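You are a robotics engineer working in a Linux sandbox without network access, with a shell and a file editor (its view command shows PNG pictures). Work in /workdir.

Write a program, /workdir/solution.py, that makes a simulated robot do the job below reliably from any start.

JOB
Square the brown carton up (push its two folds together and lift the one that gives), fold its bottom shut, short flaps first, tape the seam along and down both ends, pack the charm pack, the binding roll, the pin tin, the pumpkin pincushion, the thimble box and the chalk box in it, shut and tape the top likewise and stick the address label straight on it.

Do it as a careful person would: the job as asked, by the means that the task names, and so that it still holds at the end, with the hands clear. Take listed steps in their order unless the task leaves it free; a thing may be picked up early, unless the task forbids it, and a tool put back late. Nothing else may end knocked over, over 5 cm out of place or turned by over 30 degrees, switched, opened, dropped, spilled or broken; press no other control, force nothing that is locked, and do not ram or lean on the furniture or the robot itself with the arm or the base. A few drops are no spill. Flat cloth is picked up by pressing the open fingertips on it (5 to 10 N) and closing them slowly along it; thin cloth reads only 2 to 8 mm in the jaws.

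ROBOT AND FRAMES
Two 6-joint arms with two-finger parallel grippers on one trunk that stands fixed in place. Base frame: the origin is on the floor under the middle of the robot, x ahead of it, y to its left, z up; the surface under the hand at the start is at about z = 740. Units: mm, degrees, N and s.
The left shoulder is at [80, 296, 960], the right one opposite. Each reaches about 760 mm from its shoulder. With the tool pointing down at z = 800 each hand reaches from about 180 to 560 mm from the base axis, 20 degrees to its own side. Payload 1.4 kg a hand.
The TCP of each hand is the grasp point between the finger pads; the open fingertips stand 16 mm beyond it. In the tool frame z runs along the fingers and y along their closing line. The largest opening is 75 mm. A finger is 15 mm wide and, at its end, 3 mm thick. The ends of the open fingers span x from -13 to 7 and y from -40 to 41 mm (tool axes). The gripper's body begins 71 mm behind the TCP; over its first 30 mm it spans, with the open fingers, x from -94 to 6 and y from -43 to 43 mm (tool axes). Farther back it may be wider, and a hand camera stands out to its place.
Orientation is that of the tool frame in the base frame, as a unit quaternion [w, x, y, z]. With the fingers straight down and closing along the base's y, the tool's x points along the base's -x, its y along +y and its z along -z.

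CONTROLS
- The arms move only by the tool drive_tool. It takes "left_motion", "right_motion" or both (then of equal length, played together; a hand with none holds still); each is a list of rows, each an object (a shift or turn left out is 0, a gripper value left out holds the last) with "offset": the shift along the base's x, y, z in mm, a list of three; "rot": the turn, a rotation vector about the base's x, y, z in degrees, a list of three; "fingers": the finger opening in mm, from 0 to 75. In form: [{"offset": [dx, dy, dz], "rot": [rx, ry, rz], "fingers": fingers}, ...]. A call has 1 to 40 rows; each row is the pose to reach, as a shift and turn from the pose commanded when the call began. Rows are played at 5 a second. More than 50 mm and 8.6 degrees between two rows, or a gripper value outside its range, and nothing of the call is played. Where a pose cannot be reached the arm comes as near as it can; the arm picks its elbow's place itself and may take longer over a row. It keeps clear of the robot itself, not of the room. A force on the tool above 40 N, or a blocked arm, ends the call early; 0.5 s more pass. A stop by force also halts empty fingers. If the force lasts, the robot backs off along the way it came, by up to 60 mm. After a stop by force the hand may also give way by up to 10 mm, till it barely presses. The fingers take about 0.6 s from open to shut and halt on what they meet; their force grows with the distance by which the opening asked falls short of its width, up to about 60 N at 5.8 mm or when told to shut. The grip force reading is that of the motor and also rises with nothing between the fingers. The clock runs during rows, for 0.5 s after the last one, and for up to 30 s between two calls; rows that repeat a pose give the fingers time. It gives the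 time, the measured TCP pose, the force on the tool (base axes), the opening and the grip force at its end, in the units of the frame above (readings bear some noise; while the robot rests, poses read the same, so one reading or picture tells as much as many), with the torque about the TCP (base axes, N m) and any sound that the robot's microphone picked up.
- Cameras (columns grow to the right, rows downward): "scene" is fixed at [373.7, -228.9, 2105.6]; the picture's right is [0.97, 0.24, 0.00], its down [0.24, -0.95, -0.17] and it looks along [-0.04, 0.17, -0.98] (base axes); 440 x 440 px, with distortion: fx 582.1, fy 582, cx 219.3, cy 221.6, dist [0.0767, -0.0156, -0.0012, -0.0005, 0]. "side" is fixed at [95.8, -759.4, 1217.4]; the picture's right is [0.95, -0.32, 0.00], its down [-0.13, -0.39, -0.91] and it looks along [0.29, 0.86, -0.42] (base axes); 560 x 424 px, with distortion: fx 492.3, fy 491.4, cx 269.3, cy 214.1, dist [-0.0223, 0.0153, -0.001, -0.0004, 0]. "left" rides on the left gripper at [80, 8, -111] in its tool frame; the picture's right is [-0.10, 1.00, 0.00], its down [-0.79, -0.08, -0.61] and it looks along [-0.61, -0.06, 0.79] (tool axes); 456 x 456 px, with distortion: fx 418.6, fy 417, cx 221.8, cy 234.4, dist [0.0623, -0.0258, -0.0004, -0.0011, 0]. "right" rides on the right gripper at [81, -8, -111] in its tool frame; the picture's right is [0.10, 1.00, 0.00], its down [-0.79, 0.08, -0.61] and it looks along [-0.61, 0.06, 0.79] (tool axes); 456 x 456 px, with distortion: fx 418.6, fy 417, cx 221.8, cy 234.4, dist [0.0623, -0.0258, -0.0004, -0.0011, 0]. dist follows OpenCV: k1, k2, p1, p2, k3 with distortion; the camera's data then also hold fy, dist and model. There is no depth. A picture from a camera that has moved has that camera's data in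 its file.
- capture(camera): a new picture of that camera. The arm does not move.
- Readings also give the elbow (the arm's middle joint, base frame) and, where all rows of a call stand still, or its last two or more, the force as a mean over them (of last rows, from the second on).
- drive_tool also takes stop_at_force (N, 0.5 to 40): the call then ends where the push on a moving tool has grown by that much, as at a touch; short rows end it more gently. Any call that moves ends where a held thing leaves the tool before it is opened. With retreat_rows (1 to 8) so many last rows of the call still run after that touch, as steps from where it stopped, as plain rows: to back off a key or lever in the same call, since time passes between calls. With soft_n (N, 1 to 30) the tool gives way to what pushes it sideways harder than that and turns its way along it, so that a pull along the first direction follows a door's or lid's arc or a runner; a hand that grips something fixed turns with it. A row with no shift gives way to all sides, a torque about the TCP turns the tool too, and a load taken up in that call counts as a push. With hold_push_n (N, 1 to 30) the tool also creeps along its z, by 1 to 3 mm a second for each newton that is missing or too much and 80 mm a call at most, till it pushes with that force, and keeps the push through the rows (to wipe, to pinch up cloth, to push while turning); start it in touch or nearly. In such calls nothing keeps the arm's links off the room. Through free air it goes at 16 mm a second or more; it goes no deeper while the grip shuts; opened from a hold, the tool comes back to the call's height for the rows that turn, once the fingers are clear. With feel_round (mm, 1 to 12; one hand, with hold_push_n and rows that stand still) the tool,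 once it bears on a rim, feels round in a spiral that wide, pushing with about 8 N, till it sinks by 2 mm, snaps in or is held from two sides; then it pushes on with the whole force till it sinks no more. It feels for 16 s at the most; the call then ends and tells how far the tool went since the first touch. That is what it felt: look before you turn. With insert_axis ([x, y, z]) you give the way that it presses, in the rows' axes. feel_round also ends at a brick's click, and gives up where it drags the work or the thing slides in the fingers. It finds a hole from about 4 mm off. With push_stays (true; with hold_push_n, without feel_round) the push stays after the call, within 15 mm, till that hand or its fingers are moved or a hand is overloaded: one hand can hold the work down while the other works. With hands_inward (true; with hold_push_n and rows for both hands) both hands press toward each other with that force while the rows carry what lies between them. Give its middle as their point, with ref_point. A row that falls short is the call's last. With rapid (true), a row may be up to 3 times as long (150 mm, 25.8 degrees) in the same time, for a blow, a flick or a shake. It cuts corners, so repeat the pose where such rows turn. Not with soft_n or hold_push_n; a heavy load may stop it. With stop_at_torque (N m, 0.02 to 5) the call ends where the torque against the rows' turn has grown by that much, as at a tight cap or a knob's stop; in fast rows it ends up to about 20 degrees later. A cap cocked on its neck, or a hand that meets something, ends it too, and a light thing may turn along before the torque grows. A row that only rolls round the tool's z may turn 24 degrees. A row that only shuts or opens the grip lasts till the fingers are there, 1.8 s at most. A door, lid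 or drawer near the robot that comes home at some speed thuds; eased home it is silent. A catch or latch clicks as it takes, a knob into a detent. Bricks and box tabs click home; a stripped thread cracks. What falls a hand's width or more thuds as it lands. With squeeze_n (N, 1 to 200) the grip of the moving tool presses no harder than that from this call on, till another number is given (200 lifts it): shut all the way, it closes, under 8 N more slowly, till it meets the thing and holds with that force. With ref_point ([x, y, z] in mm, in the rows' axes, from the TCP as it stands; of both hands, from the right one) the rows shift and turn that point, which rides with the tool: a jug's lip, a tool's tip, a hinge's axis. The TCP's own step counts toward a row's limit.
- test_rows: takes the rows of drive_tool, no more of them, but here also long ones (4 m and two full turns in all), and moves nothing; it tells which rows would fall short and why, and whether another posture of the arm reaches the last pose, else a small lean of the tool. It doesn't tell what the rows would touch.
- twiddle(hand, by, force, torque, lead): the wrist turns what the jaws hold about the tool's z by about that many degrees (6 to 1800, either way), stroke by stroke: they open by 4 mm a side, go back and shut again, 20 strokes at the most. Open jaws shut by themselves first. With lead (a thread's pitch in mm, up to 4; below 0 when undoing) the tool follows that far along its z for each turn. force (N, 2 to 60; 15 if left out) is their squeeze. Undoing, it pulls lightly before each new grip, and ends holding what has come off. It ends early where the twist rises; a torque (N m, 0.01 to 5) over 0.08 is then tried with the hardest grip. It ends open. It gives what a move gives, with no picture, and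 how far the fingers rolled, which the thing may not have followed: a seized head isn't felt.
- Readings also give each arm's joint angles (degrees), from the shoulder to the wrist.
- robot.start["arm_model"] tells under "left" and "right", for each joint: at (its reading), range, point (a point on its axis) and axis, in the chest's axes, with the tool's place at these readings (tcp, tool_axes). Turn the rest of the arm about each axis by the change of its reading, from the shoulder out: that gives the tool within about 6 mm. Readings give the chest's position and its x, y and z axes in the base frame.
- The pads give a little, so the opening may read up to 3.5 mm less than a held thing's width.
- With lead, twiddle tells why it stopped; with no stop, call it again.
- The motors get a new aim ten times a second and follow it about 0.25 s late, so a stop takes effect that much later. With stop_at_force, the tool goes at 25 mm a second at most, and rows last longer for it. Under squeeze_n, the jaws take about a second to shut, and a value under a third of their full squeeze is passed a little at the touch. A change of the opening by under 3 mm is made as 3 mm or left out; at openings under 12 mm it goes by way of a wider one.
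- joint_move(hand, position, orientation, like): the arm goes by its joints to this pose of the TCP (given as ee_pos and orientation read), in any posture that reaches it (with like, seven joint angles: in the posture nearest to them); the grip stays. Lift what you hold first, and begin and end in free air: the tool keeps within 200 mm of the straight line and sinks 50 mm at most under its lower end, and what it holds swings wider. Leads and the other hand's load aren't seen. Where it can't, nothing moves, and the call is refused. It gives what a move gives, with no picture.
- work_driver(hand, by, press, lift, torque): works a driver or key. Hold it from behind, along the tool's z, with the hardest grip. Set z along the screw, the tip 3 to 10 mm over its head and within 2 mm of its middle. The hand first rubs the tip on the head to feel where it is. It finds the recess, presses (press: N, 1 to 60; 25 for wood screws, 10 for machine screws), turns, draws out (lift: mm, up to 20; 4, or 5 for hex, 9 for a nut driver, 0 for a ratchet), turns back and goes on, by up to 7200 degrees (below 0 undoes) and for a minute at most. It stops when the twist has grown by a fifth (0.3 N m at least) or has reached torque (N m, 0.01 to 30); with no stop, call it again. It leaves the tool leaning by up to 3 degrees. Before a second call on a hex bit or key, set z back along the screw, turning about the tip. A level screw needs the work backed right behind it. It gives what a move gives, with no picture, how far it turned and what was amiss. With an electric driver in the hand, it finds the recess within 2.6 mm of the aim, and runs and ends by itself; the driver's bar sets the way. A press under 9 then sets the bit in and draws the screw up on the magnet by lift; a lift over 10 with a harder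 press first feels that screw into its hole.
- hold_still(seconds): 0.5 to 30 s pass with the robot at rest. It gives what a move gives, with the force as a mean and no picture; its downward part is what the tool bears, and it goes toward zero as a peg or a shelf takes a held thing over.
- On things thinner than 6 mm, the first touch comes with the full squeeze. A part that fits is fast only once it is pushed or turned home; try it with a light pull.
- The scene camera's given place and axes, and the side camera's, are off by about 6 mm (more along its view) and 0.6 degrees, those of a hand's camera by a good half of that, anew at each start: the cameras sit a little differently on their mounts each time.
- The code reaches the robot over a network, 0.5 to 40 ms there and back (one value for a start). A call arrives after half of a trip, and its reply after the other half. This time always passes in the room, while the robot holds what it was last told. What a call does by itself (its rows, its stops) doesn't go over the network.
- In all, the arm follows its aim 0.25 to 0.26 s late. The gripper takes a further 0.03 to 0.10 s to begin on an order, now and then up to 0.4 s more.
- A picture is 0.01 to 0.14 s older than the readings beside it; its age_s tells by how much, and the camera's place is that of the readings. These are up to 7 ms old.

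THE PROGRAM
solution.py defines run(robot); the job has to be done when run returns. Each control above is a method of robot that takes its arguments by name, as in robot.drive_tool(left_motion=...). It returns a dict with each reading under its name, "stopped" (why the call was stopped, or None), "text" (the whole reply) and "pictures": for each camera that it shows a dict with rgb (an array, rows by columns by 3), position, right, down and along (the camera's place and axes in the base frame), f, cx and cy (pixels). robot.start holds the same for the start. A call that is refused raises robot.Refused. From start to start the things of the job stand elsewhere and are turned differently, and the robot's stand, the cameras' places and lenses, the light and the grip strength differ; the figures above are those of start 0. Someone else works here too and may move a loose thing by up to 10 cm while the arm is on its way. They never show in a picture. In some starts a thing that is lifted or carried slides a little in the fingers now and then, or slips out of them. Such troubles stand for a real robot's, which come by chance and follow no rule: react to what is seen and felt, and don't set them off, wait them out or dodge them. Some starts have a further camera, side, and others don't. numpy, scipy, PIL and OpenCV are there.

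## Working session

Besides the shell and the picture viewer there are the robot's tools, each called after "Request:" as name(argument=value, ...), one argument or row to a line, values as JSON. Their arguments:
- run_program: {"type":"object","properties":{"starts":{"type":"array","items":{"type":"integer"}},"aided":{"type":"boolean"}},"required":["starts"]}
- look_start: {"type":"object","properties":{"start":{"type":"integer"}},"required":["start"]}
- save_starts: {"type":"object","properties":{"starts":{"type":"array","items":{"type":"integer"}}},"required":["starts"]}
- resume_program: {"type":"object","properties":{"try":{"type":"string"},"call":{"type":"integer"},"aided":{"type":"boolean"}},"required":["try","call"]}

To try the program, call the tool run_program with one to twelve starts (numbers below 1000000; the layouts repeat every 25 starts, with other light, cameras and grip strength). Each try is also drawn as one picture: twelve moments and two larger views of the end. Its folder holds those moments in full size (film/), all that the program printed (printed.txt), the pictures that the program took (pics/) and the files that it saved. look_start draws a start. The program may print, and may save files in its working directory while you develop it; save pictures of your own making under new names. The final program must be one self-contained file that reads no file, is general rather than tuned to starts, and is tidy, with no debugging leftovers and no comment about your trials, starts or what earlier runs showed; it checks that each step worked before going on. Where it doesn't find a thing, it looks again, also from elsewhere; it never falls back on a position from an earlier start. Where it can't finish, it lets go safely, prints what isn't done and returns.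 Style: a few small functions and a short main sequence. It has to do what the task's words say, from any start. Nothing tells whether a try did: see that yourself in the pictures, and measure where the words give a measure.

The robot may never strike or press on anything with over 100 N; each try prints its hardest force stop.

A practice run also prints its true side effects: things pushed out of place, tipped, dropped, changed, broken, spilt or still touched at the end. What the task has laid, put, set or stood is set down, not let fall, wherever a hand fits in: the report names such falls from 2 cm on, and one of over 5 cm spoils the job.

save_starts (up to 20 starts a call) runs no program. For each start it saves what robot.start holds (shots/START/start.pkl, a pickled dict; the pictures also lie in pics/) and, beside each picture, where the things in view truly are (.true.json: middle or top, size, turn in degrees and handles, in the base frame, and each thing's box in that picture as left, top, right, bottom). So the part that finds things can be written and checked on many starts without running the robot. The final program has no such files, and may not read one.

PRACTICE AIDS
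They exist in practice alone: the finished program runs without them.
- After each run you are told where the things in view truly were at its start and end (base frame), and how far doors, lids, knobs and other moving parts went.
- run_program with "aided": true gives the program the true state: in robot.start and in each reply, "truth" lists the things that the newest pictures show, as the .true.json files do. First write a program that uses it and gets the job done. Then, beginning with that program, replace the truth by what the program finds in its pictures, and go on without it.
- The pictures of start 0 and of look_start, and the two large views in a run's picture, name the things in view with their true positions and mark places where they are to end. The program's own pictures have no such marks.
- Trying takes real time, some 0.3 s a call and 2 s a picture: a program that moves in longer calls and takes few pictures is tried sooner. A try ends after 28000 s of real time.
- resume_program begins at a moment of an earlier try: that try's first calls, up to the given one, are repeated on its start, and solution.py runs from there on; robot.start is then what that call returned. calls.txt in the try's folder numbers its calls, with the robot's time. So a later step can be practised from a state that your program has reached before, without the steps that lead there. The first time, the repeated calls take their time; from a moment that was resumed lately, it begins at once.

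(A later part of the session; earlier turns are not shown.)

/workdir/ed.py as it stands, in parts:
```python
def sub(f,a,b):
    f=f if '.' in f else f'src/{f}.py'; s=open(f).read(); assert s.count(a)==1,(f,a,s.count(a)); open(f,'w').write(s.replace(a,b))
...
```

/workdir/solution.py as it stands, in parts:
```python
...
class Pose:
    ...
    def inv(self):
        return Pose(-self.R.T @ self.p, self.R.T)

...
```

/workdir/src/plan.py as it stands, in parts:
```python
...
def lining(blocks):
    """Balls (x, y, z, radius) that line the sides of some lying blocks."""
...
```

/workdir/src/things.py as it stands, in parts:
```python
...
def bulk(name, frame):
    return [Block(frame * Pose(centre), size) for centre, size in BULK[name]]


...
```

```bash
cd /workdir && cat src/tape.py src/goods.py src/main.py
```

```text
# ---------------------------------------------------------------- taping

TAPING = Pose((-52, -17, 30), axes(vec(sin(10), 0, -cos(10)), X))  # the grasp of the gun, with the camera over its roll
ROLLER = vec(141, -50, 29)


def heard(g, sound):
    return re.search(rf"\b{sound}\b", g.reply["text"]) is not None


def turn_gun(g):
    """Lays the gun down beside the carton, turned so that the right hand can grasp it for taping."""
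    gun, blocks = g.frames["gun"] or locate(g, "gun"), g.blocks("gun") + work_space(g)
    frames = [upright(gun.p + (x, y, 0), yaw) for x in range(-160, 81, 20) for y in range(-100, 101, 20) for yaw in range(0, 121, 8)]

    def rate(frame):
        yield 14 - np.dot(gun.gap(frame), (1 / 40, 1 / 60))
        yield g.right.margin(frame * TAPING) - 3
        yield 50 * on_table(g, frame * vec((-50, 0, 0), (30, 70, 0), (30, -60, 0))) - 30
        yield apart(bulk("gun", frame), blocks)
        yield from reaching(g, "right", "gun", frame, TAPING)

    frame, rating = best(frames, rate)
    log("rest", np.round(frame.p - gun.p)[:2], heading(frame.R[:, 0]), rating)
    check(rating > -3, "there is no room to turn the gun")
    shift(g, "gun", [frame])


def take_gun(g):
    for _ in range(3):
        gun = g.frames["gun"] or locate(g, "gun")
        if min(reaching(g, "right", "gun", gun, TAPING)) > 0:
            return pick(g, "gun", lambda frame: ("right", TAPING))
        turn_gun(g)
    raise Failed("the gun cannot be grasped for taping")


def rolling(rim, along, height, turn):
    """The right hand with the gun's roller at a place in the seam's plane; a positive turn lets the handle trail."""
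    R = rotmat(turn * X) @ np.column_stack([-Z, -Y, -X])
    return rim * Pose((0, along, height), R) * Pose(-ROLLER) * TAPING


def roll(g, stations, ahead=0, down=0, speed=40):
    """Takes the roller through some stations with a push along the seam and one downward; tells whether tape came off."""
    rim = g.carton.rim
    g.move(speed=speed, spin=25, push=dict(right=rim.R @ (0, ahead, -down)), right=[rolling(rim, *station) for station in stations])
    log("roll", stations[-1], np.round(rim.inv() * (g.right.pose * g.right.point)), np.round(g.right.force @ rim.R))
    check(norm(g.right.lag) < 25, "the roller has left its way")
    return heard(g, "rip")


def lift_off(g):
    g.move(left=[g.left.goal, g.left.goal + g.carton.rim.R @ (0, 15, 30)])
    g.left.idle = True


def hold_seam(g):
    """Presses both long flaps shut with the left hand, near its end of the seam."""
    def pose(height):
        return tip(g.carton.rim * vec(0, 72, height), g.carton.leaning(-88, 50))

    travel(g, "left", pose(75), 75)
    for height, width in ((40, 58), (26, 36), (13, 28), (4, 28)):
        g.lead("left", [pose(height)], limit=25, near=3)
        state(g, "seam %.0f" % norm(g.left.push), True)
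        check(height > 20 or norm(g.left.push) > 2, "the fingers have missed the flaps")
        g.grip(left=width)
    bear_down(g)
    state(g, "seam held", True)
    believe(g, g.carton.but(flaps=(90,) * 4))


def hold_aside(g):
    """Holds the carton down on the far side of the seam, clear of the gun's way over its left end."""
    rim, blocks = g.carton.rim, g.things["carton"]
    way = [arm_balls(g.right, rolling(rim, *station), 22) for station in ((60, 14, -58), (115, 14, -58), (113, -55, -58), (120, -55, -35))]
    way = [np.concatenate(column) for column in zip(*way)]
    options = [tip(rim * vec(55, 72, 3), R) for R in attitudes("left", rim.p, (20, 32, 44, 56, 68), range(-90, 16, 15))]
    pose, rating = best(options, lambda pose: [room(g.left, pose, 0, (), blocks), between([a[16:] for a in arm_balls(g.left, pose, 0)], way)])
    log("aside", pose.R[:, 2] @ rim.R * 10, rating)
    travel(g, "left", pose * Pose(-25 * Z) + 10 * Z, 0)
    g.move(speed=50, left=pose)
    bear_down(g)


def lay_tape(g):
    """Rolls tape up the right end of the carton, along the seam and down the left end, and cuts it."""
    travel(g, "right", rolling(g.carton.rim, -150, -20, 42))
    roll(g, [(-120, -44, 42)], speed=60)
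    bear_down(g, -3)
    stuck = [roll(g, [(-114, -44, 42), (-114, -2, 42)], ahead=7, speed=25)]
    state(g, "wall", True)
    roll(g, [(-115, -2, 42), (-114, 10, 42), (-104, 17, 36), (-93, 16, 30)])
    bear_down(g)
    stuck.append(roll(g, [(-93, 14, 30), (10, 14, 10)], down=7))
    state(g, "mid", True)
    lift_off(g)
    park(g, "left")
    roll(g, [(35, 14, -25), (55, 14, -58)], down=6)
    hold_aside(g)
    stuck.append(roll(g, [(93, 14, -58)], down=7))
    state(g, "end", True)
    roll(g, [(93, 14, -58), (110, 16, -58), (120, 4, -58), (117, -9, -58)])
    bear_down(g, 3)
    stuck.append(roll(g, [(115, -9, -58), (115, -50, -58)], ahead=-6, speed=25))
    state(g, "down", True)
    for turn in (-45, -35, -25, -15):
        roll(g, [(115, -55, turn)], ahead=-5.5)
        if heard(g, "snap"):
            break
    roll(g, [(116, -55, turn), (145, -45, turn), (145, 50, -50)], speed=60)
    lift_off(g)
    state(g, "taped %s" % stuck, True)
    return all(stuck)


def tape(g):
    """Tapes the folded flaps at the rim shut, and lays the gun down where it was taken from."""
    take_gun(g)
    g.right.point = TAPING.inv() * ROLLER
    track(g, g.carton, hands=["left"], skew=1, flaps=3)
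    hold_seam(g)
    stuck = lay_tape(g)
    g.right.point = FINGERTIPS
    park(g, "left")
    put(g, "right", g.frames["gun"])
    flaps = track(g, g.carton, skew=1).flaps
    check(stuck and min(flaps) > 75, "the tape does not hold")


# ---------------------------------------------------------------- picking up and putting down

HOVER = 70 * Z


def grasps(name, lean):
    """Tool poses in a good's frame that hold it by its sides; a positive lean lowers the camera."""
    if name == "gun":
        return [Pose((-75, -17, 30), rotmat(-lean / 2 * Y) @ DOWN)]
    form, size, _ = GOODS[name]
    yaws = range(0, 360, 90 if form is CUBE else 20)
    height = 15 if form is PLUMP else size[2] - 6
    return [upright(height * Z, yaw) * Pose(R=rotmat(-lean * Y) @ DOWN) * Pose((4, 0, -8)) for yaw in yaws]


def thickness(name, grasp):
    """The width of a thing between the fingers."""
    return BULK[name][0][1][np.abs(grasp.R[:2, 1]).argmax()]


def opening(name, grasp):
    return min(75, thickness(name, grasp) + 26)


def holds(arm, name, grasp):
    return abs(arm.width - thickness(name, grasp) + 2) < 9


def reaching(g, hand, name, frame, grasp):
    """Rates how a hand can take or leave a thing in a frame."""
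    return (room(g.arms[hand], frame * grasp + lift, opening(name, grasp), g.blocks(name)) for lift in (0 * Z, HOVER))


def approach(g, name, plan):
    """Brings a hand over a thing, until a look from there shows it still in its place; gives the plan for that place."""
    over = None
    for _ in range(5):
        frame = g.frames[name] or locate(g, name)
        hand, grasp, *rest = plan(frame)
        park(g, OTHER[hand])
        travel(g, hand, frame * grasp + HOVER, opening(name, grasp))
        if over and over.gap(frame)[0] < 15:
            return hand, grasp, *rest
        over, g.frames[name] = frame, FINDERS[name](g, [View(g, "scene"), View(g, hand)])
    raise Failed(f"the {name} does not stay where it is seen")


def pick(g, name, plan):
    """Lifts a thing; plan gives the hand, the grasp and anything else for the frame in which it lies."""
    squeeze, weight = (10, 0.4) if name in GOODS else (200, 4.3)
    for _ in range(4):
        hand, grasp, *rest = approach(g, name, plan)
        arm, pose = g.arms[hand], g.frames[name] * grasp
        g.move(speed=80, **{hand: pose})
        if norm(arm.lag) < 10:
            g.grip(rows=5, squeeze=squeeze, **{hand: 0})
        state(g, "took " + name)
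        if holds(arm, name, grasp):
            arm.load = weight, grasp.inv() * np.mean([centre for centre, _ in BULK[name]], 0)
            g.move(speed=80, **{hand: pose + HOVER})
        if holds(arm, name, grasp):
            del g.things[name]
            arm.carried, arm.held = (name, grasp), lining(bulk(name, grasp.inv()))
            return hand, *rest
        let_go(g, hand, opening(name, grasp))
        g.move(**{hand: pose + HOVER})
        g.frames[name], arm.idle = None, True
    raise Failed(f"the {name} cannot be picked up")


def let_go(g, hand, width):
    arm = g.arms[hand]
    arm.carried, arm.load, arm.held = None, (0.0, np.zeros(3)), np.zeros((0, 4))
    g.move(**{hand: arm.goal})
    g.grip(**{hand: width})


def put(g, hand, frame):
    """Sets what a hand carries down on the table."""
    name, grasp = g.arms[hand].carried
    travel(g, hand, frame * grasp + HOVER)
    check(holds(g.arms[hand], name, grasp), f"the {name} has slipped out of the fingers")
    g.move(speed=70, **{hand: frame * grasp})
    let_go(g, hand, opening(name, grasp))
    note(g, name, frame)
    g.move(**{hand: frame * grasp + HOVER})
    g.arms[hand].idle = True


def shift(g, name, frames):
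    """Moves a good to one of some frames, the best ones first."""
    def plan(frame):
        takes = [(min(18 - lean / 4, 69 - thickness(name, grasp), *reaching(g, hand, name, frame, grasp)), hand, grasp)
                 for hand in SIDE for lean in range(0, 51, 10) for grasp in grasps(name, lean)]

        def rate(option):
            (number, there), (spare, hand, grasp) = option
            yield min(spare, 12 - 8 * number / len(frames))
            yield from reaching(g, hand, name, there, grasp)

        ((_, there), (_, hand, grasp)), rating = best(itertools.product(enumerate(frames), takes), rate)
        log("shift", name[:5], hand[0], np.round(there.p[:2]), rating)
        check(rating > -3, f"there is no room to move the {name}")
        return hand, grasp, there

    put(g, *pick(g, name, plan))


def likeliest(liking, yaws, count=12):
    """Frames at the places that are liked best, 24 mm apart."""
    order = np.argsort(-liking[::6, ::6], axis=None)[:count]
    return [upright(place, yaw) for place in GRID[::6, ::6].reshape(-1, 3)[order] for yaw in yaws]


def in_way(g, blocks):
    return [name for name in GOODS if name in g.things and apart(g.things[name], blocks) < 5]


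def make_room(g, blocks):
    """Moves goods out of some blocks, toward the left arm; tells whether there were any."""
    names = in_way(g, blocks)
    for name in names:
        free = np.minimum(clearance(g, g.blocks(name) + blocks, brink=16), away(g.spot.p) - 150)
        shift(g, name, likeliest(np.minimum(free, 55) - np.abs(away(shoulder("left")) - 380) / 12, range(0, 360, 30)))
    return bool(names)


# ---------------------------------------------------------------- packing

STOWAGE = {  # in the order of packing, each good's frame over the middle of the carton's underside
    "charm pack": upright((0, 66, 7), -90), "chalk box": upright((0, -61, 7), 90),
    "pumpkin pincushion": upright((0, 66, 31), -90), "thimble box": upright((0, -66, 27), 90),
    "binding roll": upright((-39, 0, 7)), "pin tin": upright((-39, 0, 45))}


def packed(g, name):
    return g.carton is not None and g.carton.foot > 0 and (np.abs(g.carton.rim.inv() * g.frames[name].p)[:2] < (72, 102)).all()


def stowing(g, name, leans):
    """The right hand's way down into the carton, as deep as it fits, and the lean of the grasp for that."""
    ground = g.carton.rim + -g.carton.height * Z

    def frames(drop, lean, turn, inset):
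        frame = ground * STOWAGE[name] * upright((inset, 0, drop), turn)
        return [frame * Pose((2 * share, 0, share * (TABLE + 205 - frame.p[2]))) for share in (1, 0.6, 0.3, 0)]

    def rate(option):
        drop, lean, turn, inset = option
        grasp, way = grasps(name, lean)[0], frames(*option)
        yield 9 - drop / 4 - abs(turn) / 20 - abs(inset) / 8 + lean / 30
        yield from (room(g.right, frame * grasp, thickness(name, grasp) + 10, g.blocks(name)) for frame in way[::-1])
        yield apart(bulk(name, way[-1] + 10 * Z), g.things["carton"])

    option, rating = best(itertools.product(range(0, 41, 2), leans, (0, -10, 10, -20, 20), (0, -2, 3, 6)), rate)
    log("stow", name[:5], *option, rating)
    check(rating > -3, f"there is no room for the {name} in the carton")
    return frames(*option), option[1]


def pack(g, name):
    """Packs a good with the right hand; if it lies too far off for that, it is first moved nearer."""
    def rated(frame):
        options = [grasp for grasp in grasps(name, lean) if thickness(name, grasp) < 60]
        return best(options, lambda grasp: reaching(g, "right", name, frame, grasp))

    def plan(frame):
        grasp, rating = rated(frame)
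        check(rating > -2, f"there is no room to grasp the {name}")
        return "right", grasp

    if g.frames[name] and packed(g, name):
        return
    _, lean = stowing(g, name, range(0, -16, -3))
    if rated(g.frames[name] or locate(g, name))[1] < 4:
        free = np.minimum(clearance(g, g.blocks(name), brink=24), clearance(g, g.things["carton"], brink=100) - 40)
        liking = np.minimum(free, 65) - np.maximum(away(shoulder("right")), 370) / 3 - np.maximum(away(shoulder("left")), 400) / 5
        shift(g, name, [frame for frame in likeliest(liking, range(0, 360, 30)) if rated(frame)[1] > 6])
    pick(g, name, plan)
    track(g, g.carton, hands=["left"], skew=0)
    park(g, "left")
    (way, _), grasp = stowing(g, name, [lean]), grasps(name, lean)[0]
    travel(g, "right", way[0] * grasp)
    g.move(speed=70, right=[frame * grasp for frame in way])
    state(g, "stowed %s" % np.round(g.right.lag), show=())
    check(holds(g.right, name, grasp) and g.right.lag[2] > -15, f"the {name} does not go into the carton")
    let_go(g, "right", thickness(name, grasp) + 10)
    note(g, name, way[-1] + (TABLE + STOWAGE[name].p[2] - way[-1].p[2]) * Z)
    g.move(speed=100, right=[frame * grasp for frame in way[::-1]])
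    g.right.idle = True


# ---------------------------------------------------------------- the label

def see_label(g, frame):
    """The frame of the label, which has to be near the given one."""
    def moved(numbers):
        return frame * upright((*numbers[:2], 0), numbers[2])

    views = look(g, frame.p, ["right"])
    numbers, contrast = fit(views, WHITE, lambda n: [moved(n) * part(CUBE, 0, (90, 56, 0.4))], np.zeros(3), (12, 12, 10))
    log("label", numbers, "%.2f" % contrast)
    check(contrast > 0.25, "the label is not over the carton")
    return moved(numbers)


def peel_label(g, place):
    """Peels the label off its feeder with the left hand; gives a pinch with which it can be laid in a place."""
    label = locate(g, "label") + 75 * Z
    pinches = [(abs(turn) + abs(pitch - 26), tip(-30 * X, rotmat(turn * Z) @ rotmat(pitch * Y) @ axes(X, camera * Y)))
               for turn in range(-60, 61, 10) for pitch in (18, 26, 34, 42) for camera in (-1, 1)]

    def rate(option):
        yield 15 - option[0] / 6
        yield from (room(g.left, frame * option[1], 20, g.blocks("label", "carton"), g.things["label"] + g.things["carton"]) for frame in (label, place + 8 * Z))

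    (cost, pinch), rating = best(pinches, rate)
    log("pinch", cost, rating)
    check(rating > -3, "there is no room to take the label")
    travel(g, "left", label * pinch * Pose(-35 * Z), 24)
    g.move(speed=40, left=label * pinch)
    g.grip(rows=4, squeeze=15, left=0)
    g.move(speed=25, left=[label * Pose(shift) * pinch for shift in ((-10, 0, 15), (-20, 0, 70))])
    g.left.held = lining([Block(pinch.inv(), (90, 56, 20))])
    return pinch


def stick_label(g):
    """Lays the label lengthwise on the shut carton and presses it on."""
    carton = track(g, g.carton, skew=0, flaps=0)
    place = carton.rim * upright((-34, 40, 2), -90)

    def over(x, y, height):
        return tip(place * vec(x, y, height), carton.leaning(20, 25))

    pinch = peel_label(g, place)
    travel(g, "left", place * pinch + 50 * Z)
    g.move(speed=50, left=place * pinch + 25 * Z)
    pinch = see_label(g, place + 25 * Z).inv() * g.left.goal
    travel(g, "right", over(36, 0, 60), 0)
    g.move(speed=30, left=place * Pose(7 * Z, rotmat(-5 * Y)) * pinch)
    for x, y in ((36, 0), (0, 0), (-34, 0), *itertools.product((-34, 0, 34), (-18, 18))):
        g.move(speed=80, right=[over(x, y, 25), over(x, y, 1)])
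        g.move(push=dict(right=-8 * Z), right=over(x, y, 1))
        if len(g.left.held):
            let_go(g, "left", 8)
            g.move(speed=30, left=g.left.goal + place.R @ (-45, 0, 5))
            park(g, "left")
        g.move(speed=80, right=[over(x, y, 1), over(x, y, 25)])
    state(g, "label", True, show=("address label",))
    place = track(g, carton, skew=0, flaps=0).rim * carton.rim.inv() * place
    far, askew = see_label(g, place).gap(place)
    check(far < 25 and askew < 6, "the label does not lie straight on the carton")


# ---------------------------------------------------------------- the job

def free_hand(g, hand):
    """Takes a hand off the work, and lays down what it carries or looks for what it has lost."""
    arm, carried = g.arms[hand], g.arms[hand].carried
    arm.point = FINGERTIPS
    if carried and holds(arm, *carried):
        g.move(speed=80, **{hand: arm.goal + max(30, TABLE + 240 - arm.goal.p[2]) * Z})
        return put(g, hand, g.frames[carried[0]])
    if carried:
        note(g, carried[0], placed((*arm.goal.p[:2], 0)))
    let_go(g, hand, min(75, arm.width + 20))
    g.move(speed=80, **{hand: [arm.goal * Pose(-45 * Z), arm.goal * Pose(-45 * Z) + 40 * Z]})
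    park(g, hand)


def recover(g):
    """Frees both hands after some trouble, and looks where things are now."""
    with contextlib.suppress(Failed):
        g.move(left=g.left.pose, right=g.right.pose)
    for hand in ("left", "right", "left"):
        with contextlib.suppress(Failed):
            if g.arms[hand].goal.gap(PARK[hand])[0] > 20 or g.arms[hand].carried:
                free_hand(g, hand)
    with contextlib.suppress(Failed):
        if g.carton:
            track(g, g.carton, flaps=20)
    g.frames.update({name: None for name in ("gun", *GOODS) if g.frames.get(name) and not packed(g, name)})


def attempt(g, step, *details):
    """Tries a step up to four times; tells whether it has worked."""
    for _ in range(4):
        try:
            log("STEP", DEV.n, step.__name__, *details)
            step(g, *details)
            return True
        except (Failed, g.robot.Refused) as trouble:
            log("TROUBLE", trouble)
            print("Trouble:", trouble)
            recover(g)
    return False


def tidy_up(g):
    """Puts the tape gun back where it was found, and the hands out of the way."""
    if "gun" in g.homes and np.any(locate(g, "gun", ["right"]).gap(g.homes["gun"]) > vec(20, 12)):
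        shift(g, "gun", [g.homes["gun"]])
        check(np.all(locate(g, "gun", ["right"]).gap(g.homes["gun"]) < vec(30, 20)), "the gun is not back in its place")
    park(g)


SHUTTING = [(fold_left_flap,), (fold_right_flap,), (fold_long_flap, FAR), (fold_long_flap, NEAR)]
JOB = {"find the things": [(get_ready,)],
       "square the carton up": [(open_flat,), (square_up,)],
       "fold the bottom shut": [(stand_up,), *SHUTTING],
       "tape the bottom": [(tape,)],
       "turn the carton over": [(lay_down,), (stand_up,)],
       **{f"pack the {name}": [(pack, name)] for name in STOWAGE},
       "fold the top shut": SHUTTING,
       "tape the top": [(tape,)],
       "stick the label on": [(stick_label,)]}


def run(robot):
    g, to_do = Rig(robot), list(JOB)
    while to_do and all(attempt(g, *step) for step in JOB[to_do[0]]):
        to_do.pop(0)
    if not attempt(g, tidy_up):
        to_do.append("put the tape gun back")
    print("Not done: " + "; ".join(to_do) if to_do else "The job is done.")
```

```bash
cd /workdir && cat src/dev.py dry.py dry_extra.py mk exp/go lg crop; cat mock.py
```

```text
import pickle, re, base64, io, time, zlib
np.set_printoptions(precision=1, suppress=True, linewidth=200)
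RESUME = None; ARMS = False
class DEV:
    n = 0; g = None; T = {}; views = []; said = []; f = None
def log(*a):
    print(re.sub(r'\[ +', '[', re.sub(' +', ' ', ' '.join('%.1f' % x if isinstance(x, float) else str(x) for x in a))), file=DEV.f, flush=True)
class _Pk(pickle.Pickler):
    def persistent_id(s, o):
        if type(o).__name__ in ('Pose', 'Block', 'View', 'Carton', 'Good', 'Floor', 'Arm', 'Spot') and not isinstance(o, type): return (type(o).__name__, dict(o.__dict__))
class _Up(pickle.Unpickler):
    def persistent_load(s, i):
        o = globals()[i[0]].__new__(globals()[i[0]]); o.__dict__.update(i[1]); return o
def dumps(o): b = io.BytesIO(); _Pk(b).dump(o); return b.getvalue()
def loads(b): return _Up(io.BytesIO(b)).load()
def keep(g):
    pickle.dump((DEV.n, zlib.compress(dumps(({h: dict(a.__dict__) for h, a in g.arms.items()}, {k: v for k, v in g.__dict__.items() if k not in ('robot', 'arms', 'left', 'right', 'reply', 'views')})))), DEV.st); DEV.st.flush()
class Taped:
    def __init__(s, robot): s.r = robot
    def __getattr__(s, k):
        f = getattr(s.r, k)
        if k in ('start', 'Refused'): return f
        def call(**kw):
            keep(DEV.g) if DEV.g else 0
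            r = f(**kw); DEV.n += 1
            DEV.last = {t['name']: t for t in r.get('truth', [])} if k == 'capture' else {}; DEV.T.update(DEV.last); DEV.seen = {n: (t, i) for n, (t, i) in getattr(DEV, 'seen', {}).items() if i > DEV.n - 7}; DEV.seen.update({n: (t, DEV.n) for n, t in DEV.last.items()}); DEV.fresh = {n: t for n, (t, i) in DEV.seen.items()}
            odd = [l for l in r['text'].split('\n') if not l.startswith(('t:', 'left_', 'right_', 'chest', 'left joints', 'right joints', 'taken', 'truth', 'stops so'))]
            if odd or r['stopped']: log('  #%d' % DEV.n, k, r['stopped'], odd)
            return r
        return call
_rig, _view = Rig.__init__, View.__init__
def _rig2(g, robot):
    DEV.f = open('log.txt', 'w'); DEV.st = open('states.bin', 'wb'); DEV.vf = open('views.bin', 'wb')
    _rig(g, Taped(robot)); DEV.g = g
    if RESUME:
        DEV.n = RESUME[0]
        arms, rest = loads(zlib.decompress(base64.b64decode(RESUME[1])))
        for h, d in arms.items(): g.arms[h].__dict__.update(d)
        g.__dict__.update(rest)
def _view2(v, g, name):
    _view(v, g, name); v.truth = DEV.last; v.n = DEV.n
    pickle.dump(dumps(v), DEV.vf); DEV.vf.flush()
Rig.__init__, View.__init__ = _rig2, _view2
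def side(g):
    if 'side' in g.robot.start['pictures'] or RESUME:
        try: g.robot.capture(camera='side')
        except g.robot.Refused: pass
def state(g, tag='', pic=False, show=('brown carton',)):
    if pic: side(g)
    o = []
    for n, t in sorted(DEV.T.items()):
        if 'now' in t: o.append(''.join(w[0] for w in n.split()[2:]).upper()[:2] + '=%d' % t['now'])
        elif n in show: o.append('%s%s y%d t%d' % (n.split()[-1], np.array(t['centre'], int), t['yaw'], t['tilt']))
    a = ' | '.join('%s %s e%s F%s w%.0f' % (h[0], np.round(m.pose * m.point).astype(int), np.round(-m.lag).astype(int), np.round(m.force).astype(int), m.width) for h, m in g.arms.items() if m.goal.gap(PARK[h])[0] > 30)
    log('#%d' % DEV.n, tag, a if ARMS else '', ' '.join(x for x in o if x not in DEV.said and not x.endswith(('=0', '=1')))); DEV.said = o
def _off(c):
    m = c.rim * (-51 * Z); W = [t['centre'] for n, t in DEV.fresh.items() if n == 'brown carton' or n.endswith('wall')]
    B = np.array([b.pose.p for b in c.blocks()[::3]]); e = [B[cdist([w], B).argmin()] - w for w in W]
    t = DEV.fresh.get('brown carton'); y = heading(c.rim.R[:, 1])
    return '%s yaw %.0f err %s %s' % (np.round(m), y - 90, np.mean(e, 0) if e else '', '%.1f' % wrap(y - t['yaw'], 180) if t else '')
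DEV.off = _off; DEV.fresh = {}

def steps(g, first=0, last=99, tries=True):
    for n, s in list(enumerate([s for v in JOB.values() for s in v] + [(tidy_up,)]))[first:last + 1]:
        if not tries: s[0](g, *s[1:])
        elif not attempt(g, *s): break
# dry run of exp steps on synthetic layouts: python3 dry.py 'code' layouts...
exec(open('/workdir/mock.py').read())
import traceback, multiprocessing
def log(*a):
    if a and not str(a[0]).startswith(('#','  #')): OUT.append((a[-1] if isinstance(a[-1],float) else 99,re.sub(r'\[ +','[',re.sub(r' +',' ',' '.join('%.0f'%x if isinstance(x,float) else str(x) for x in a))).replace('.','')))
def fit(views,tone,shape,start,spread,hidden=(),grain=1): shape(start); return np.array(start,float),1.
def state(*a,**k): pass
View.mask=lambda v,g:0
_check=check
def check(c,t):
    if not c and ('room' in t or 'no hand' in t): _check(c,t)
def _finder(name,g,views): return note(g,name,g.frames[name])
def holds(*a): return True
FINDERS={n:functools.partial(_finder,n) for n in FINDERS}
if 'make_room' not in globals():
    def make_room(g,f): log('ROOM')
if os.path.exists('dry_extra.py'): exec(open('dry_extra.py').read())
def one(s):
    global OUT,PICS
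    OUT=[]; PICS=[]; g,F,m=layout(s); g.frames=F; m.noisy=1; t0=time.time(); bad=''
    try: exec(sys.argv[1],globals(),dict(g=g,F=F,s=s))
    except Exception as e:
        tb=traceback.extract_tb(e.__traceback__)[2:]; bad='%s in %s'%(str(e)[:90],'>'.join(f.name+('' if isinstance(e,Failed) else ':%d'%f.lineno) for f in tb if f.name!='check')); PICS.append(draw(g,s))
    return s,bad,OUT,(m.t,m.calls,m.shots,time.time()-t0),PICS
ims=[]; said=set(); T=[]; L=[int(a) for a in sys.argv[2:] if a!='v']; line=''
for s,bad,out,t,p in multiprocessing.Pool(2).imap(one,L or range(25)):
    ims+=p; T.append(t); low=min(out+[(99,'')])
    if 'v' in sys.argv: print(s,'; '.join(k for k,_ in itertools.groupby(o for _,o in out)),bad)
    elif bad: print(s,'FAILED','same' if bad in said else bad,out[-1][1] if out and bad not in said else ''); said.add(bad)
    elif low[0]<4: line+='%d: %s | '%(s,low[1])
print('low:',line); print('max s/calls/pics/cpu',np.max(T,0).astype(int))
if ims: montage(ims[:12],4,gamma=1)
_track=track
def track(g,*guesses,**k): return _track(g,guesses[0],**k)
#!/usr/bin/env python3
# mk files... [@run:call]   (dev build);  mk final
import sys,pickle,base64,glob,os,py_compile,re
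os.chdir('/workdir')
fs=[a for a in sys.argv[1:] if a[0]!='@' and a!='final']
core=[f'src/{n}.py' for n in 'base plan sight things carton tape goods main'.split() if os.path.exists(f'src/{n}.py')]
if 'final' in sys.argv:
    s=''.join(l for f in core for l in open(f) if not re.match(r'\s*(log|state|side)\(',l))
else: s=''.join(open(f).read() for f in core+['src/dev.py']+fs)
for a in sys.argv[1:]:
    if a[0]=='@':
        r,c,*k=a[1:].split(':'); d=glob.glob(f'runs/{r}*')[0] if '_' not in r else f'runs/{r.replace("_","_start")}'; f=open(d+'/states.bin','rb'); S={}
        try:
            while 1: n,b=pickle.load(f); S[n]=b
        except EOFError: pass
        s+='\nRESUME = (%s, %r)\n'%(c,base64.b64encode(S[int((k or [c])[0])])); print(d)
open('solution.py','w').write(s); py_compile.compile('solution.py',doraise=True)
#!/bin/bash
# exp/go 'statements' [@RUN_START:CALL]
cd /workdir; cat > exp/cur.py <<F

def run(robot):
    g = Rig(robot)
    try: $1
    except Failed as e: log('FAILED', e); side(g)
    log('END', DEV.n); keep(g)
F
./mk exp/cur.py $2
#!/bin/bash
# lg [from-pattern] [start]: logs of the newest run_program call
cd /workdir; N=$(ls -dt runs/*/ | head -1 | cut -d/ -f2 | cut -d_ -f1)
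for R in runs/${N}_*${2:+start$2}/; do echo "== $R"; sed -n "/${1:-.}/,\$p" $R/log.txt | sed 's/\. / /g; s/\.\]/]/g' | cut -c1-220; done
#!/usr/bin/env python3
# crop glob x y w h scale cols : crops of the newest run's pictures -> v/a.png
import sys,glob,os,cv2,numpy as np
os.chdir('/workdir'); R=sorted(glob.glob('runs/*/'),key=os.path.getmtime)[-1]
x,y,w,h=map(int,sys.argv[2:6]); s=float(sys.argv[6]); c=int(sys.argv[7]); skip=int(sys.argv[8]) if len(sys.argv)>8 else 1
o=[]; cv2.imwrite('v/a.png',np.zeros((8,8,3),'uint8'))
for f in sorted(glob.glob(R+'pics/'+sys.argv[1]+'.png'))[skip:]:
    i=cv2.resize(cv2.imread(f)[y:y+h,x:x+w],None,fx=s,fy=s,interpolation=cv2.INTER_CUBIC if s>1 else cv2.INTER_AREA); i=(255*(i/255)**.7).astype('uint8')
    cv2.putText(i,f.split('/')[-1][:-4],(3,12),0,.4,(0,255,255)); o.append(i)
while len(o)%c:o.append(o[0]*0)
cv2.imwrite('v/a.png',np.vstack([np.hstack(o[i:i+c]) for i in range(0,len(o),c)]))
# kinematic stand-in for the robot: follows the rows exactly, stops at the table
exec(open('/workdir/off.py').read())
class Mock:
    class Refused(Exception): pass
    def __init__(s,n):
        s.start=pickle.load(open(f'/workdir/shots/{n%25}/start.pkl','rb')); s.t=0; s.calls=0; s.shots=0
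        s.aim={h:Pose(s.start[h+'_ee_pos'],Rotation.from_quat(np.roll(s.start[h+'_orientation'],-1)).as_matrix()) for h in SIDE}; s.w={h:75. for h in SIDE}
        s.mount={h:s.aim[h].inv()*Pose(p['position'],np.column_stack([p[k] for k in('right','down','along')])) for h in SIDE for p in[s.start['pictures'][h]]}
    def reply(s):
        r=dict(t=s.t,stopped=None,text='t: \nheard: rip, snap' if getattr(s,'noisy',0) else 't:',pictures={}); s.calls+=1
        for h,a in s.aim.items():
            a=a+Z*max(0,TABLE-lowest(DEV.g.arms[h].true(joints(h,a)[0]),0)) if DEV.g else a
            r.update({h+'_ee_pos':a.p,h+'_orientation':np.roll(Rotation.from_matrix(a.R).as_quat(),1),h+'_wrist_force':[0,0,0],h+'_gripper_width':s.w[h]})
        return r
    def drive_tool(s,**k):
        n={len(k[h+'_motion']) for h in SIDE if h+'_motion' in k}; assert len(n)==1 and 1<=max(n)<=40,n; s.t+=.5+.2*max(n)
        for h in SIDE:
            a=s.aim[h]
            for row in k.get(h+'_motion',[]):
                b=Pose(a.p+row['offset'],rotmat(row['rot'])@a.R); d=b.gap(s.aim[h]); assert d[0]<50 and d[1]<8.6,d
                s.aim[h]=b; s.w[h]=row.get('fingers',s.w[h]); assert 0<=s.w[h]<=75
        return s.reply()
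    def joint_move(s,**k): return s.reply()
    def hold_still(s,seconds): s.t+=seconds; return s.reply()
    def capture(s,camera):
        r=dict(text='t:',stopped=None); p=dict(s.start['pictures'][camera]); s.shots+=1
        if camera in SIDE: c=s.aim[camera]*s.mount[camera]; p.update(position=c.p,right=c.R[:,0],down=c.R[:,1],along=c.R[:,2])
        r['pictures']={camera:p}; return r
def layout(s):
    os.makedirs('/tmp/m%d'%os.getpid(),exist_ok=True); os.chdir('/tmp/m%d'%os.getpid()); DEV.g=None; DEV.n=0; m=Mock(s); g=Rig(m); os.chdir('/workdir')
    d=pickle.load(open('v/layouts.pkl','rb'))[s]; e,l=d.pop('edge'); F={n:placed(v) for n,v in d.items()}
    g.table=np.uint8((GRID[...,0]>e)&(GRID[...,1]<l)&(GRID[...,0]<e+700))
    g.things={n:[Block(F[n]*Pose(z[2]/2*Z),z)] for n,(_,z,_) in GOODS.items()}
    g.things.update(carton=[Block(F['carton']*Pose(6*Z),(242,340,12))],gun=bulk('gun',F['gun']),label=[Block(F['label']*Pose((37.5,0,38)),(118,120,76)),Block(F['label']*Pose(75*Z),(90,56,2))],
      clutter=[Block(Pose((e+436+32*k,l-490,TABLE+28*(k+1))),(32,420,56*(k+1))) for k in range(5)]+[Block(Pose((e+204,l-945,TABLE+20)),(290,170,40))])
    g.play({h:[(PARK[h],0*Z)] for h in SIDE}); return g,F,m
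def draw(g,tag='',arms=True,r=3.4):
    im=np.full((int(760/r),int(1150/r),3),40,'uint8'); P=lambda p:np.int32((vec(400,860)-np.asarray(p)[...,1::-1])/r)
    cv2.fillConvexPoly(im,cv2.convexHull(P(GRID[g.table>0])),(70,100,70))
    for n,bs in g.things.items():
        for b in bs: cv2.polylines(im,[cv2.convexHull(P(b.corners))],1,dict(clutter=(150,150,150),gun=(255,60,60),carton=(255,170,60),label=(255,255,255)).get(n,(255,255,0)))
    for h,a in g.arms.items():
        cv2.circle(im,P(shoulder(h)),5,(0,200,255),-1)
        if arms:
            for p,k in zip(*arm_balls(a,a.pose,a.width)): cv2.circle(im,P(p),int(k/r),(0,200,255) if h=='left' else (200,120,255))
    cv2.putText(im,str(tag),(2,14),0,.5,(255,255,255)); return im
```

```bash
cd /workdir && python3 - <<'E'
from ed import *
sub('goods','''            arm.carried, arm.held = (name, grasp), lining(bulk(name, grasp.inv()))
''','''            arm.carried, arm.held, arm.idle = (name, grasp), lining(bulk(name, grasp.inv())), True
''')
E
cat ed.py; exp/go 'g.homes=dict(g.frames); steps(g,8,10)' @073_2:330; (nohup python3 dry.py 'steps(g,1,tries=False)' > /tmp/dry_all.txt 2>&1 &)
```

```text
def sub(f,a,b):
    f=f if '.' in f else f'src/{f}.py'; s=open(f).read(); assert s.count(a)==1,(f,a,s.count(a)); open(f,'w').write(s.replace(a,b))
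def cut(f,a,b,new):
    f=f if '.' in f else f'src/{f}.py'; s=open(f).read(); i=s.index(a); j=s.index(b,i) if b else len(s); open(f,'w').write(s[:i]+new+s[j:])
def add(f,new): open(f'src/{f}.py','a').write(new)
runs/073_start2
```

```bash
cd /workdir; tail -8 solution.py | cut -c1-150; cat /tmp/dry_all.txt; pgrep -fa dry.py
```

```text
def run(robot):
    g = Rig(robot)
    try: g.homes=dict(g.frames); steps(g,8,10)
    except Failed as e: log('FAILED', e); side(g)
    log('END', DEV.n); keep(g)

RESUME = (330, b'eJztm3lcE2cax4NAQOt91ROxrXgjKlrFY0ZxQQUtYlGpeAQIDBBIDEkRNWvULYhG12O0Kx5V19LatVvrUus9UbetVsSzIC4qggIqglWrIrZukpkJolEmkgf87D7fPxxeX2by/
0 FAILED the left hand cannot get to [247.  -1. 917.] in steps>fold_long_flap>take_flap>travel stow pin t 8 0 0 6 6
4 FAILED there is no room to move the chalk box in steps>pack>shift>pick>approach>plan shift chalk r [268 12] -19
7 FAILED there is no room to move the charm pack in steps>pack>shift>pick>approach>plan shift charm r [244 -180] -7
10 FAILED there is no room to move the thimble box in steps>pack>shift>pick>approach>plan shift thimb l [268 12] -4
13 FAILED the left hand cannot get to [254. -32. 917.] in steps>fold_long_flap>take_flap>travel stow pin t 8 0 0 6 6
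15 FAILED same 
16 FAILED same 
19 FAILED the left hand cannot get to [257.   6. 917.] in steps>fold_long_flap>take_flap>travel stow pin t 6 0 -10 3 5
22 FAILED same 
low: 1: stow bindi 18 0 20 0 1 | 2: stow chalk 26 -9 0 0 2 | 3: stow chalk 26 -9 0 0 2 | 5: stow chalk 26 -9 0 0 2 | 6: stow chalk 26 -9 0 0 2 | 8: stow chalk 26 -9 0 0 2 | 9: stow chalk 26 -9 0 0 2 | 11: stow chalk 26 -9 0 0 2 | 12: shift chalk l [292 12] 2 | 14: shift pin t l [724 204] -1 | 17: stow chalk 26 -9 0 0 2 | 18: stow chalk 26 -9 0 0 2 | 20: stow chalk 26 -9 0 0 2 | 21: stow chalk 26 -9 0 0 2 | 23: stow chalk 26 -9 0 0 2 | 24: stow chalk 26 -9 0 0 2 | 
max s/calls/pics/cpu [1620  715  126   39]
```

Request:
resume_program(
  try="073_start2",
  call=330,
  aided=true,
)

```text
start 2: the program ran to its end; ended at 1143 s after 230 calls; force stops 0; side effects: none; picture: runs/074_start2/film.png
truly, at the start (base frame, mm): brown carton middle [498.0, -199.0, 742.0], turned -112.0 degrees; charm pack middle [481.0, -40.0, 752.0], turned -3.0 degrees; brown carton inside top [457.0, -182.0, 813.0], turned -112.0 degrees; binding roll middle [403.0, 49.0, 759.0], turned 14.0 degrees; pin tin middle [510.0, 64.0, 750.0], turned 35.0 degrees; pumpkin pincushion middle [529.0, 160.0, 756.0], turned -86.0 degrees; thimble box middle [636.0, -56.0, 756.0], turned -116.0 degrees; chalk box middle [632.0, 58.0, 750.0], turned -110.0 degrees; address label middle [722.0, 67.0, 815.0], turned -95.0 degrees; brown carton front bottom flap middle [418.0, -166.0, 742.0], turned to 0.0 degrees (shut 90.0, open 0.0); brown carton left bottom flap middle [433.0, -140.0, 748.0], turned to 0.0 degrees (shut 90.0, open 0.0); brown carton back bottom flap middle [366.0, -296.0, 751.0],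 turned to 0.0 degrees (shut 90.0, open 0.0); brown carton right bottom flap middle [358.0, -326.0, 744.0], turned to -0.0 degrees (shut 90.0, open 0.0); brown carton left wall middle [510.0, -171.0, 748.0], turned to 2.0 degrees (shut 90.0, open 0.0); brown carton back wall middle [446.0, -328.0, 751.0], turned to 178.0 degrees (shut 90.0, open 0.0); brown carton left top flap middle [586.0, -202.0, 748.0], turned to 0.0 degrees (shut 90.0, open 0.0)
truly, at the end (base frame, mm): brown carton middle [344.0, -174.0, 861.0], turned -62.0 degrees; charm pack middle [420.0, 167.0, 752.0], turned -2.0 degrees; brown carton inside top [408.0, -140.0, 906.0], turned -62.0 degrees; binding roll middle [403.0, 49.0, 759.0], turned 14.0 degrees; pin tin middle [510.0, 64.0, 750.0], turned 35.0 degrees; pumpkin pincushion middle [529.0, 160.0, 756.0], turned -86.0 degrees; thimble box middle [639.0, -55.0, 756.0], turned -114.0 degrees; chalk box middle [632.0, 58.0, 750.0], turned -110.0 degrees; address label middle [722.0, 67.0, 815.0], turned -95.0 degrees; brown carton front bottom flap middle [376.0, -157.0, 912.0], turned to 89.9 degrees (shut 90.0, open 0.0); brown carton left bottom flap middle [377.0, -82.0, 908.0], turned to 89.7 degrees (shut 90.0, open 0.0); brown carton right bottom flap middle [438.0, -199.0, 908.0], turned to 89.7 degrees (shut 90.0, open 0.0); brown carton left wall middle [361.0, -50.0, 861.0], turned to 89.8 degrees (shut 90.0, open 0.0); brown carton back bottom flap middle [440.0, -124.0, 912.0], turned to 89.9 degrees (shut 90.0, open 0.0); brown carton right wall middle [455.0, -231.0, 861.0], turned to 89.8 degrees (shut 90.0, open 0.0); brown carton front top flap middle [344.0, -173.0, 775.0], turned to 0.2 degrees (shut 90.0, open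 0.0)
truly, parts that move: brown carton front bottom flap turns from 90 (shut) to 0 (open) degrees: 0 at the start, -1.3 to 90.3 on the way, 89.9 at the end; brown carton left bottom flap turns from 90 (shut) to 0 (open) degrees: 0 at the start, 0 to 92.8 on the way, 89.7 at the end; brown carton back bottom flap turns from 90 (shut) to 0 (open) degrees: 0 at the start, 0 to 90.3 on the way, 89.9 at the end; brown carton right bottom flap turns from 90 (shut) to 0 (open) degrees: -0 at the start, -0 to 92.4 on the way, 89.7 at the end; brown carton left wall turns from 90 (shut) to 0 (open) degrees: 2 at the start, 2 to 89.8 on the way, 89.8 at the end; brown carton back wall turns from 90 (shut) to 0 (open) degrees: 178 at the start, 90.2 to 178 on the way, 90.2 at the end; brown carton left top flap turns from 90 (shut) to 0 (open) degrees: 0 at the start, 0 to 1.2 on the way, 1.1 at the end; brown carton right wall turns from 90 (shut) to 0 (open) degrees: 87.8 at the start, 87.3 to 89.8 on the way, 89.8 at the end
Trouble: the roller has left its way
Trouble: the fingers have missed the flaps
Trouble: the fingers have missed the flaps
Trouble: the fingers have missed the flaps
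```

```bash
cd /workdir; ./lg | head -60; ./crop '*side' 170 60 260 270 1.4 4 0
```

```text
== runs/074_start2/
STEP 330 tape
rest [-20 0] 40.0 13.0
shift gun r [490 -533] 10.9
gun [511.1 -532.8 6.6] 0.53 0.54
shift gun r [490 -533] 10.9
#339 took gun carton[361 -191 861] y-60 t90 RB=86 RW=89
gun [492.2 -534.2 40.6] 0.54 0.45
#352 took gun 
#357 track [415 -163 861] yaw 30 err [-8.7 -6.7 0 ] -0.1 skew -1 flaps [44 94 53 91] ['0.50'] FB=44 LB=86 LW=89
#361 seam 2 carton[360 -191 862] y-60 t90 BB=49 BW=90
#367 seam 7 carton[360 -191 861] y-60 t90 BB=74 FB=67 LB=88 RB=88
#371 seam 9 BB=87 FB=87 LB=89 RB=89
#379 seam 16 BB=90 FB=90 LB=90 RB=90
#383 seam held 
roll (-120, -44, 42) [-1 -123 -46] [1 -2 -4]
 #388 drive_tool None ['heard: rip, rip']
roll (-114, -2, 42) [-6 -99 2] [-0 -6 -5]
#389 wall carton[353 -181 869] y-60 t90
roll (-93, 16, 30) [1 -97 17] [1 -2 -5]
 #393 drive_tool None ['heard: rip, rip']
roll (10, 14, 10) [-4 -92 -9] [1 -9 -2]
TROUBLE the roller has left its way
 #400 drive_tool None ['heard: snap']
#411 track [400 -147 861] yaw 27 err [-8.9 -6 0 ] -1.1 skew -2 flaps [97 113 85 100] ['0.54'] carton[344 -174 861] y-62 t90 BB=89 FB=89 LB=89 RB=89
STEP 411 tape
gun [491.7 -533.8 41.8] 0.34 0.32
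gun [492.7 -536.3 40.5] 0.56 0.48
#427 took gun 
#432 track [401 -147 861] yaw 27 err [-7.8 -5.6 0 ] -0.6 skew -1 flaps [95 112 85 101] ['0.49'] 
#436 seam 1 
#439 seam 1 
#442 seam 1 
TROUBLE the fingers have missed the flaps
#460 track [400 -147 861] yaw 27 err [-8.7 -5.9 0 ] -0.7 skew -2 flaps [97 101 85 92] ['0.54'] 
STEP 460 tape
gun [496.6 -536.7 41.5] 0.35 0.30
gun [497.9 -539.2 40.1] 0.54 0.46
#476 took gun 
#481 track [400 -147 861] yaw 27 err [-8.2 -5.5 0 ] -0.5 skew -2 flaps [94 104 84 93] ['0.51'] 
#486 seam 0 
#490 seam 1 
#493 seam 1 
TROUBLE the fingers have missed the flaps
#511 track [400 -147 861] yaw 27 err [-8.9 -5.4 0 ] -1.1 skew -2 flaps [96 99 84 86] ['0.53'] 
STEP 511 tape
gun [496.7 -538.8 41.1] 0.39 0.31
gun [497.6 -541.4 39.6] 0.54 0.47
#527 took gun 
#532 track [400 -148 861] yaw 28 err [-8.6 -6.4 0 ] -0.2 skew -2 flaps [98 100 84 84] ['0.53'] 
#535 seam 0 
#538 seam 0 
#542 seam 1 
TROUBLE the fingers have missed the flaps
#560 track [399 -147 861] yaw 27 err [-9 -5.5 0 ] -0.9 skew -2 flaps [97 93 83 87] ['0.53'] 
END 560
```

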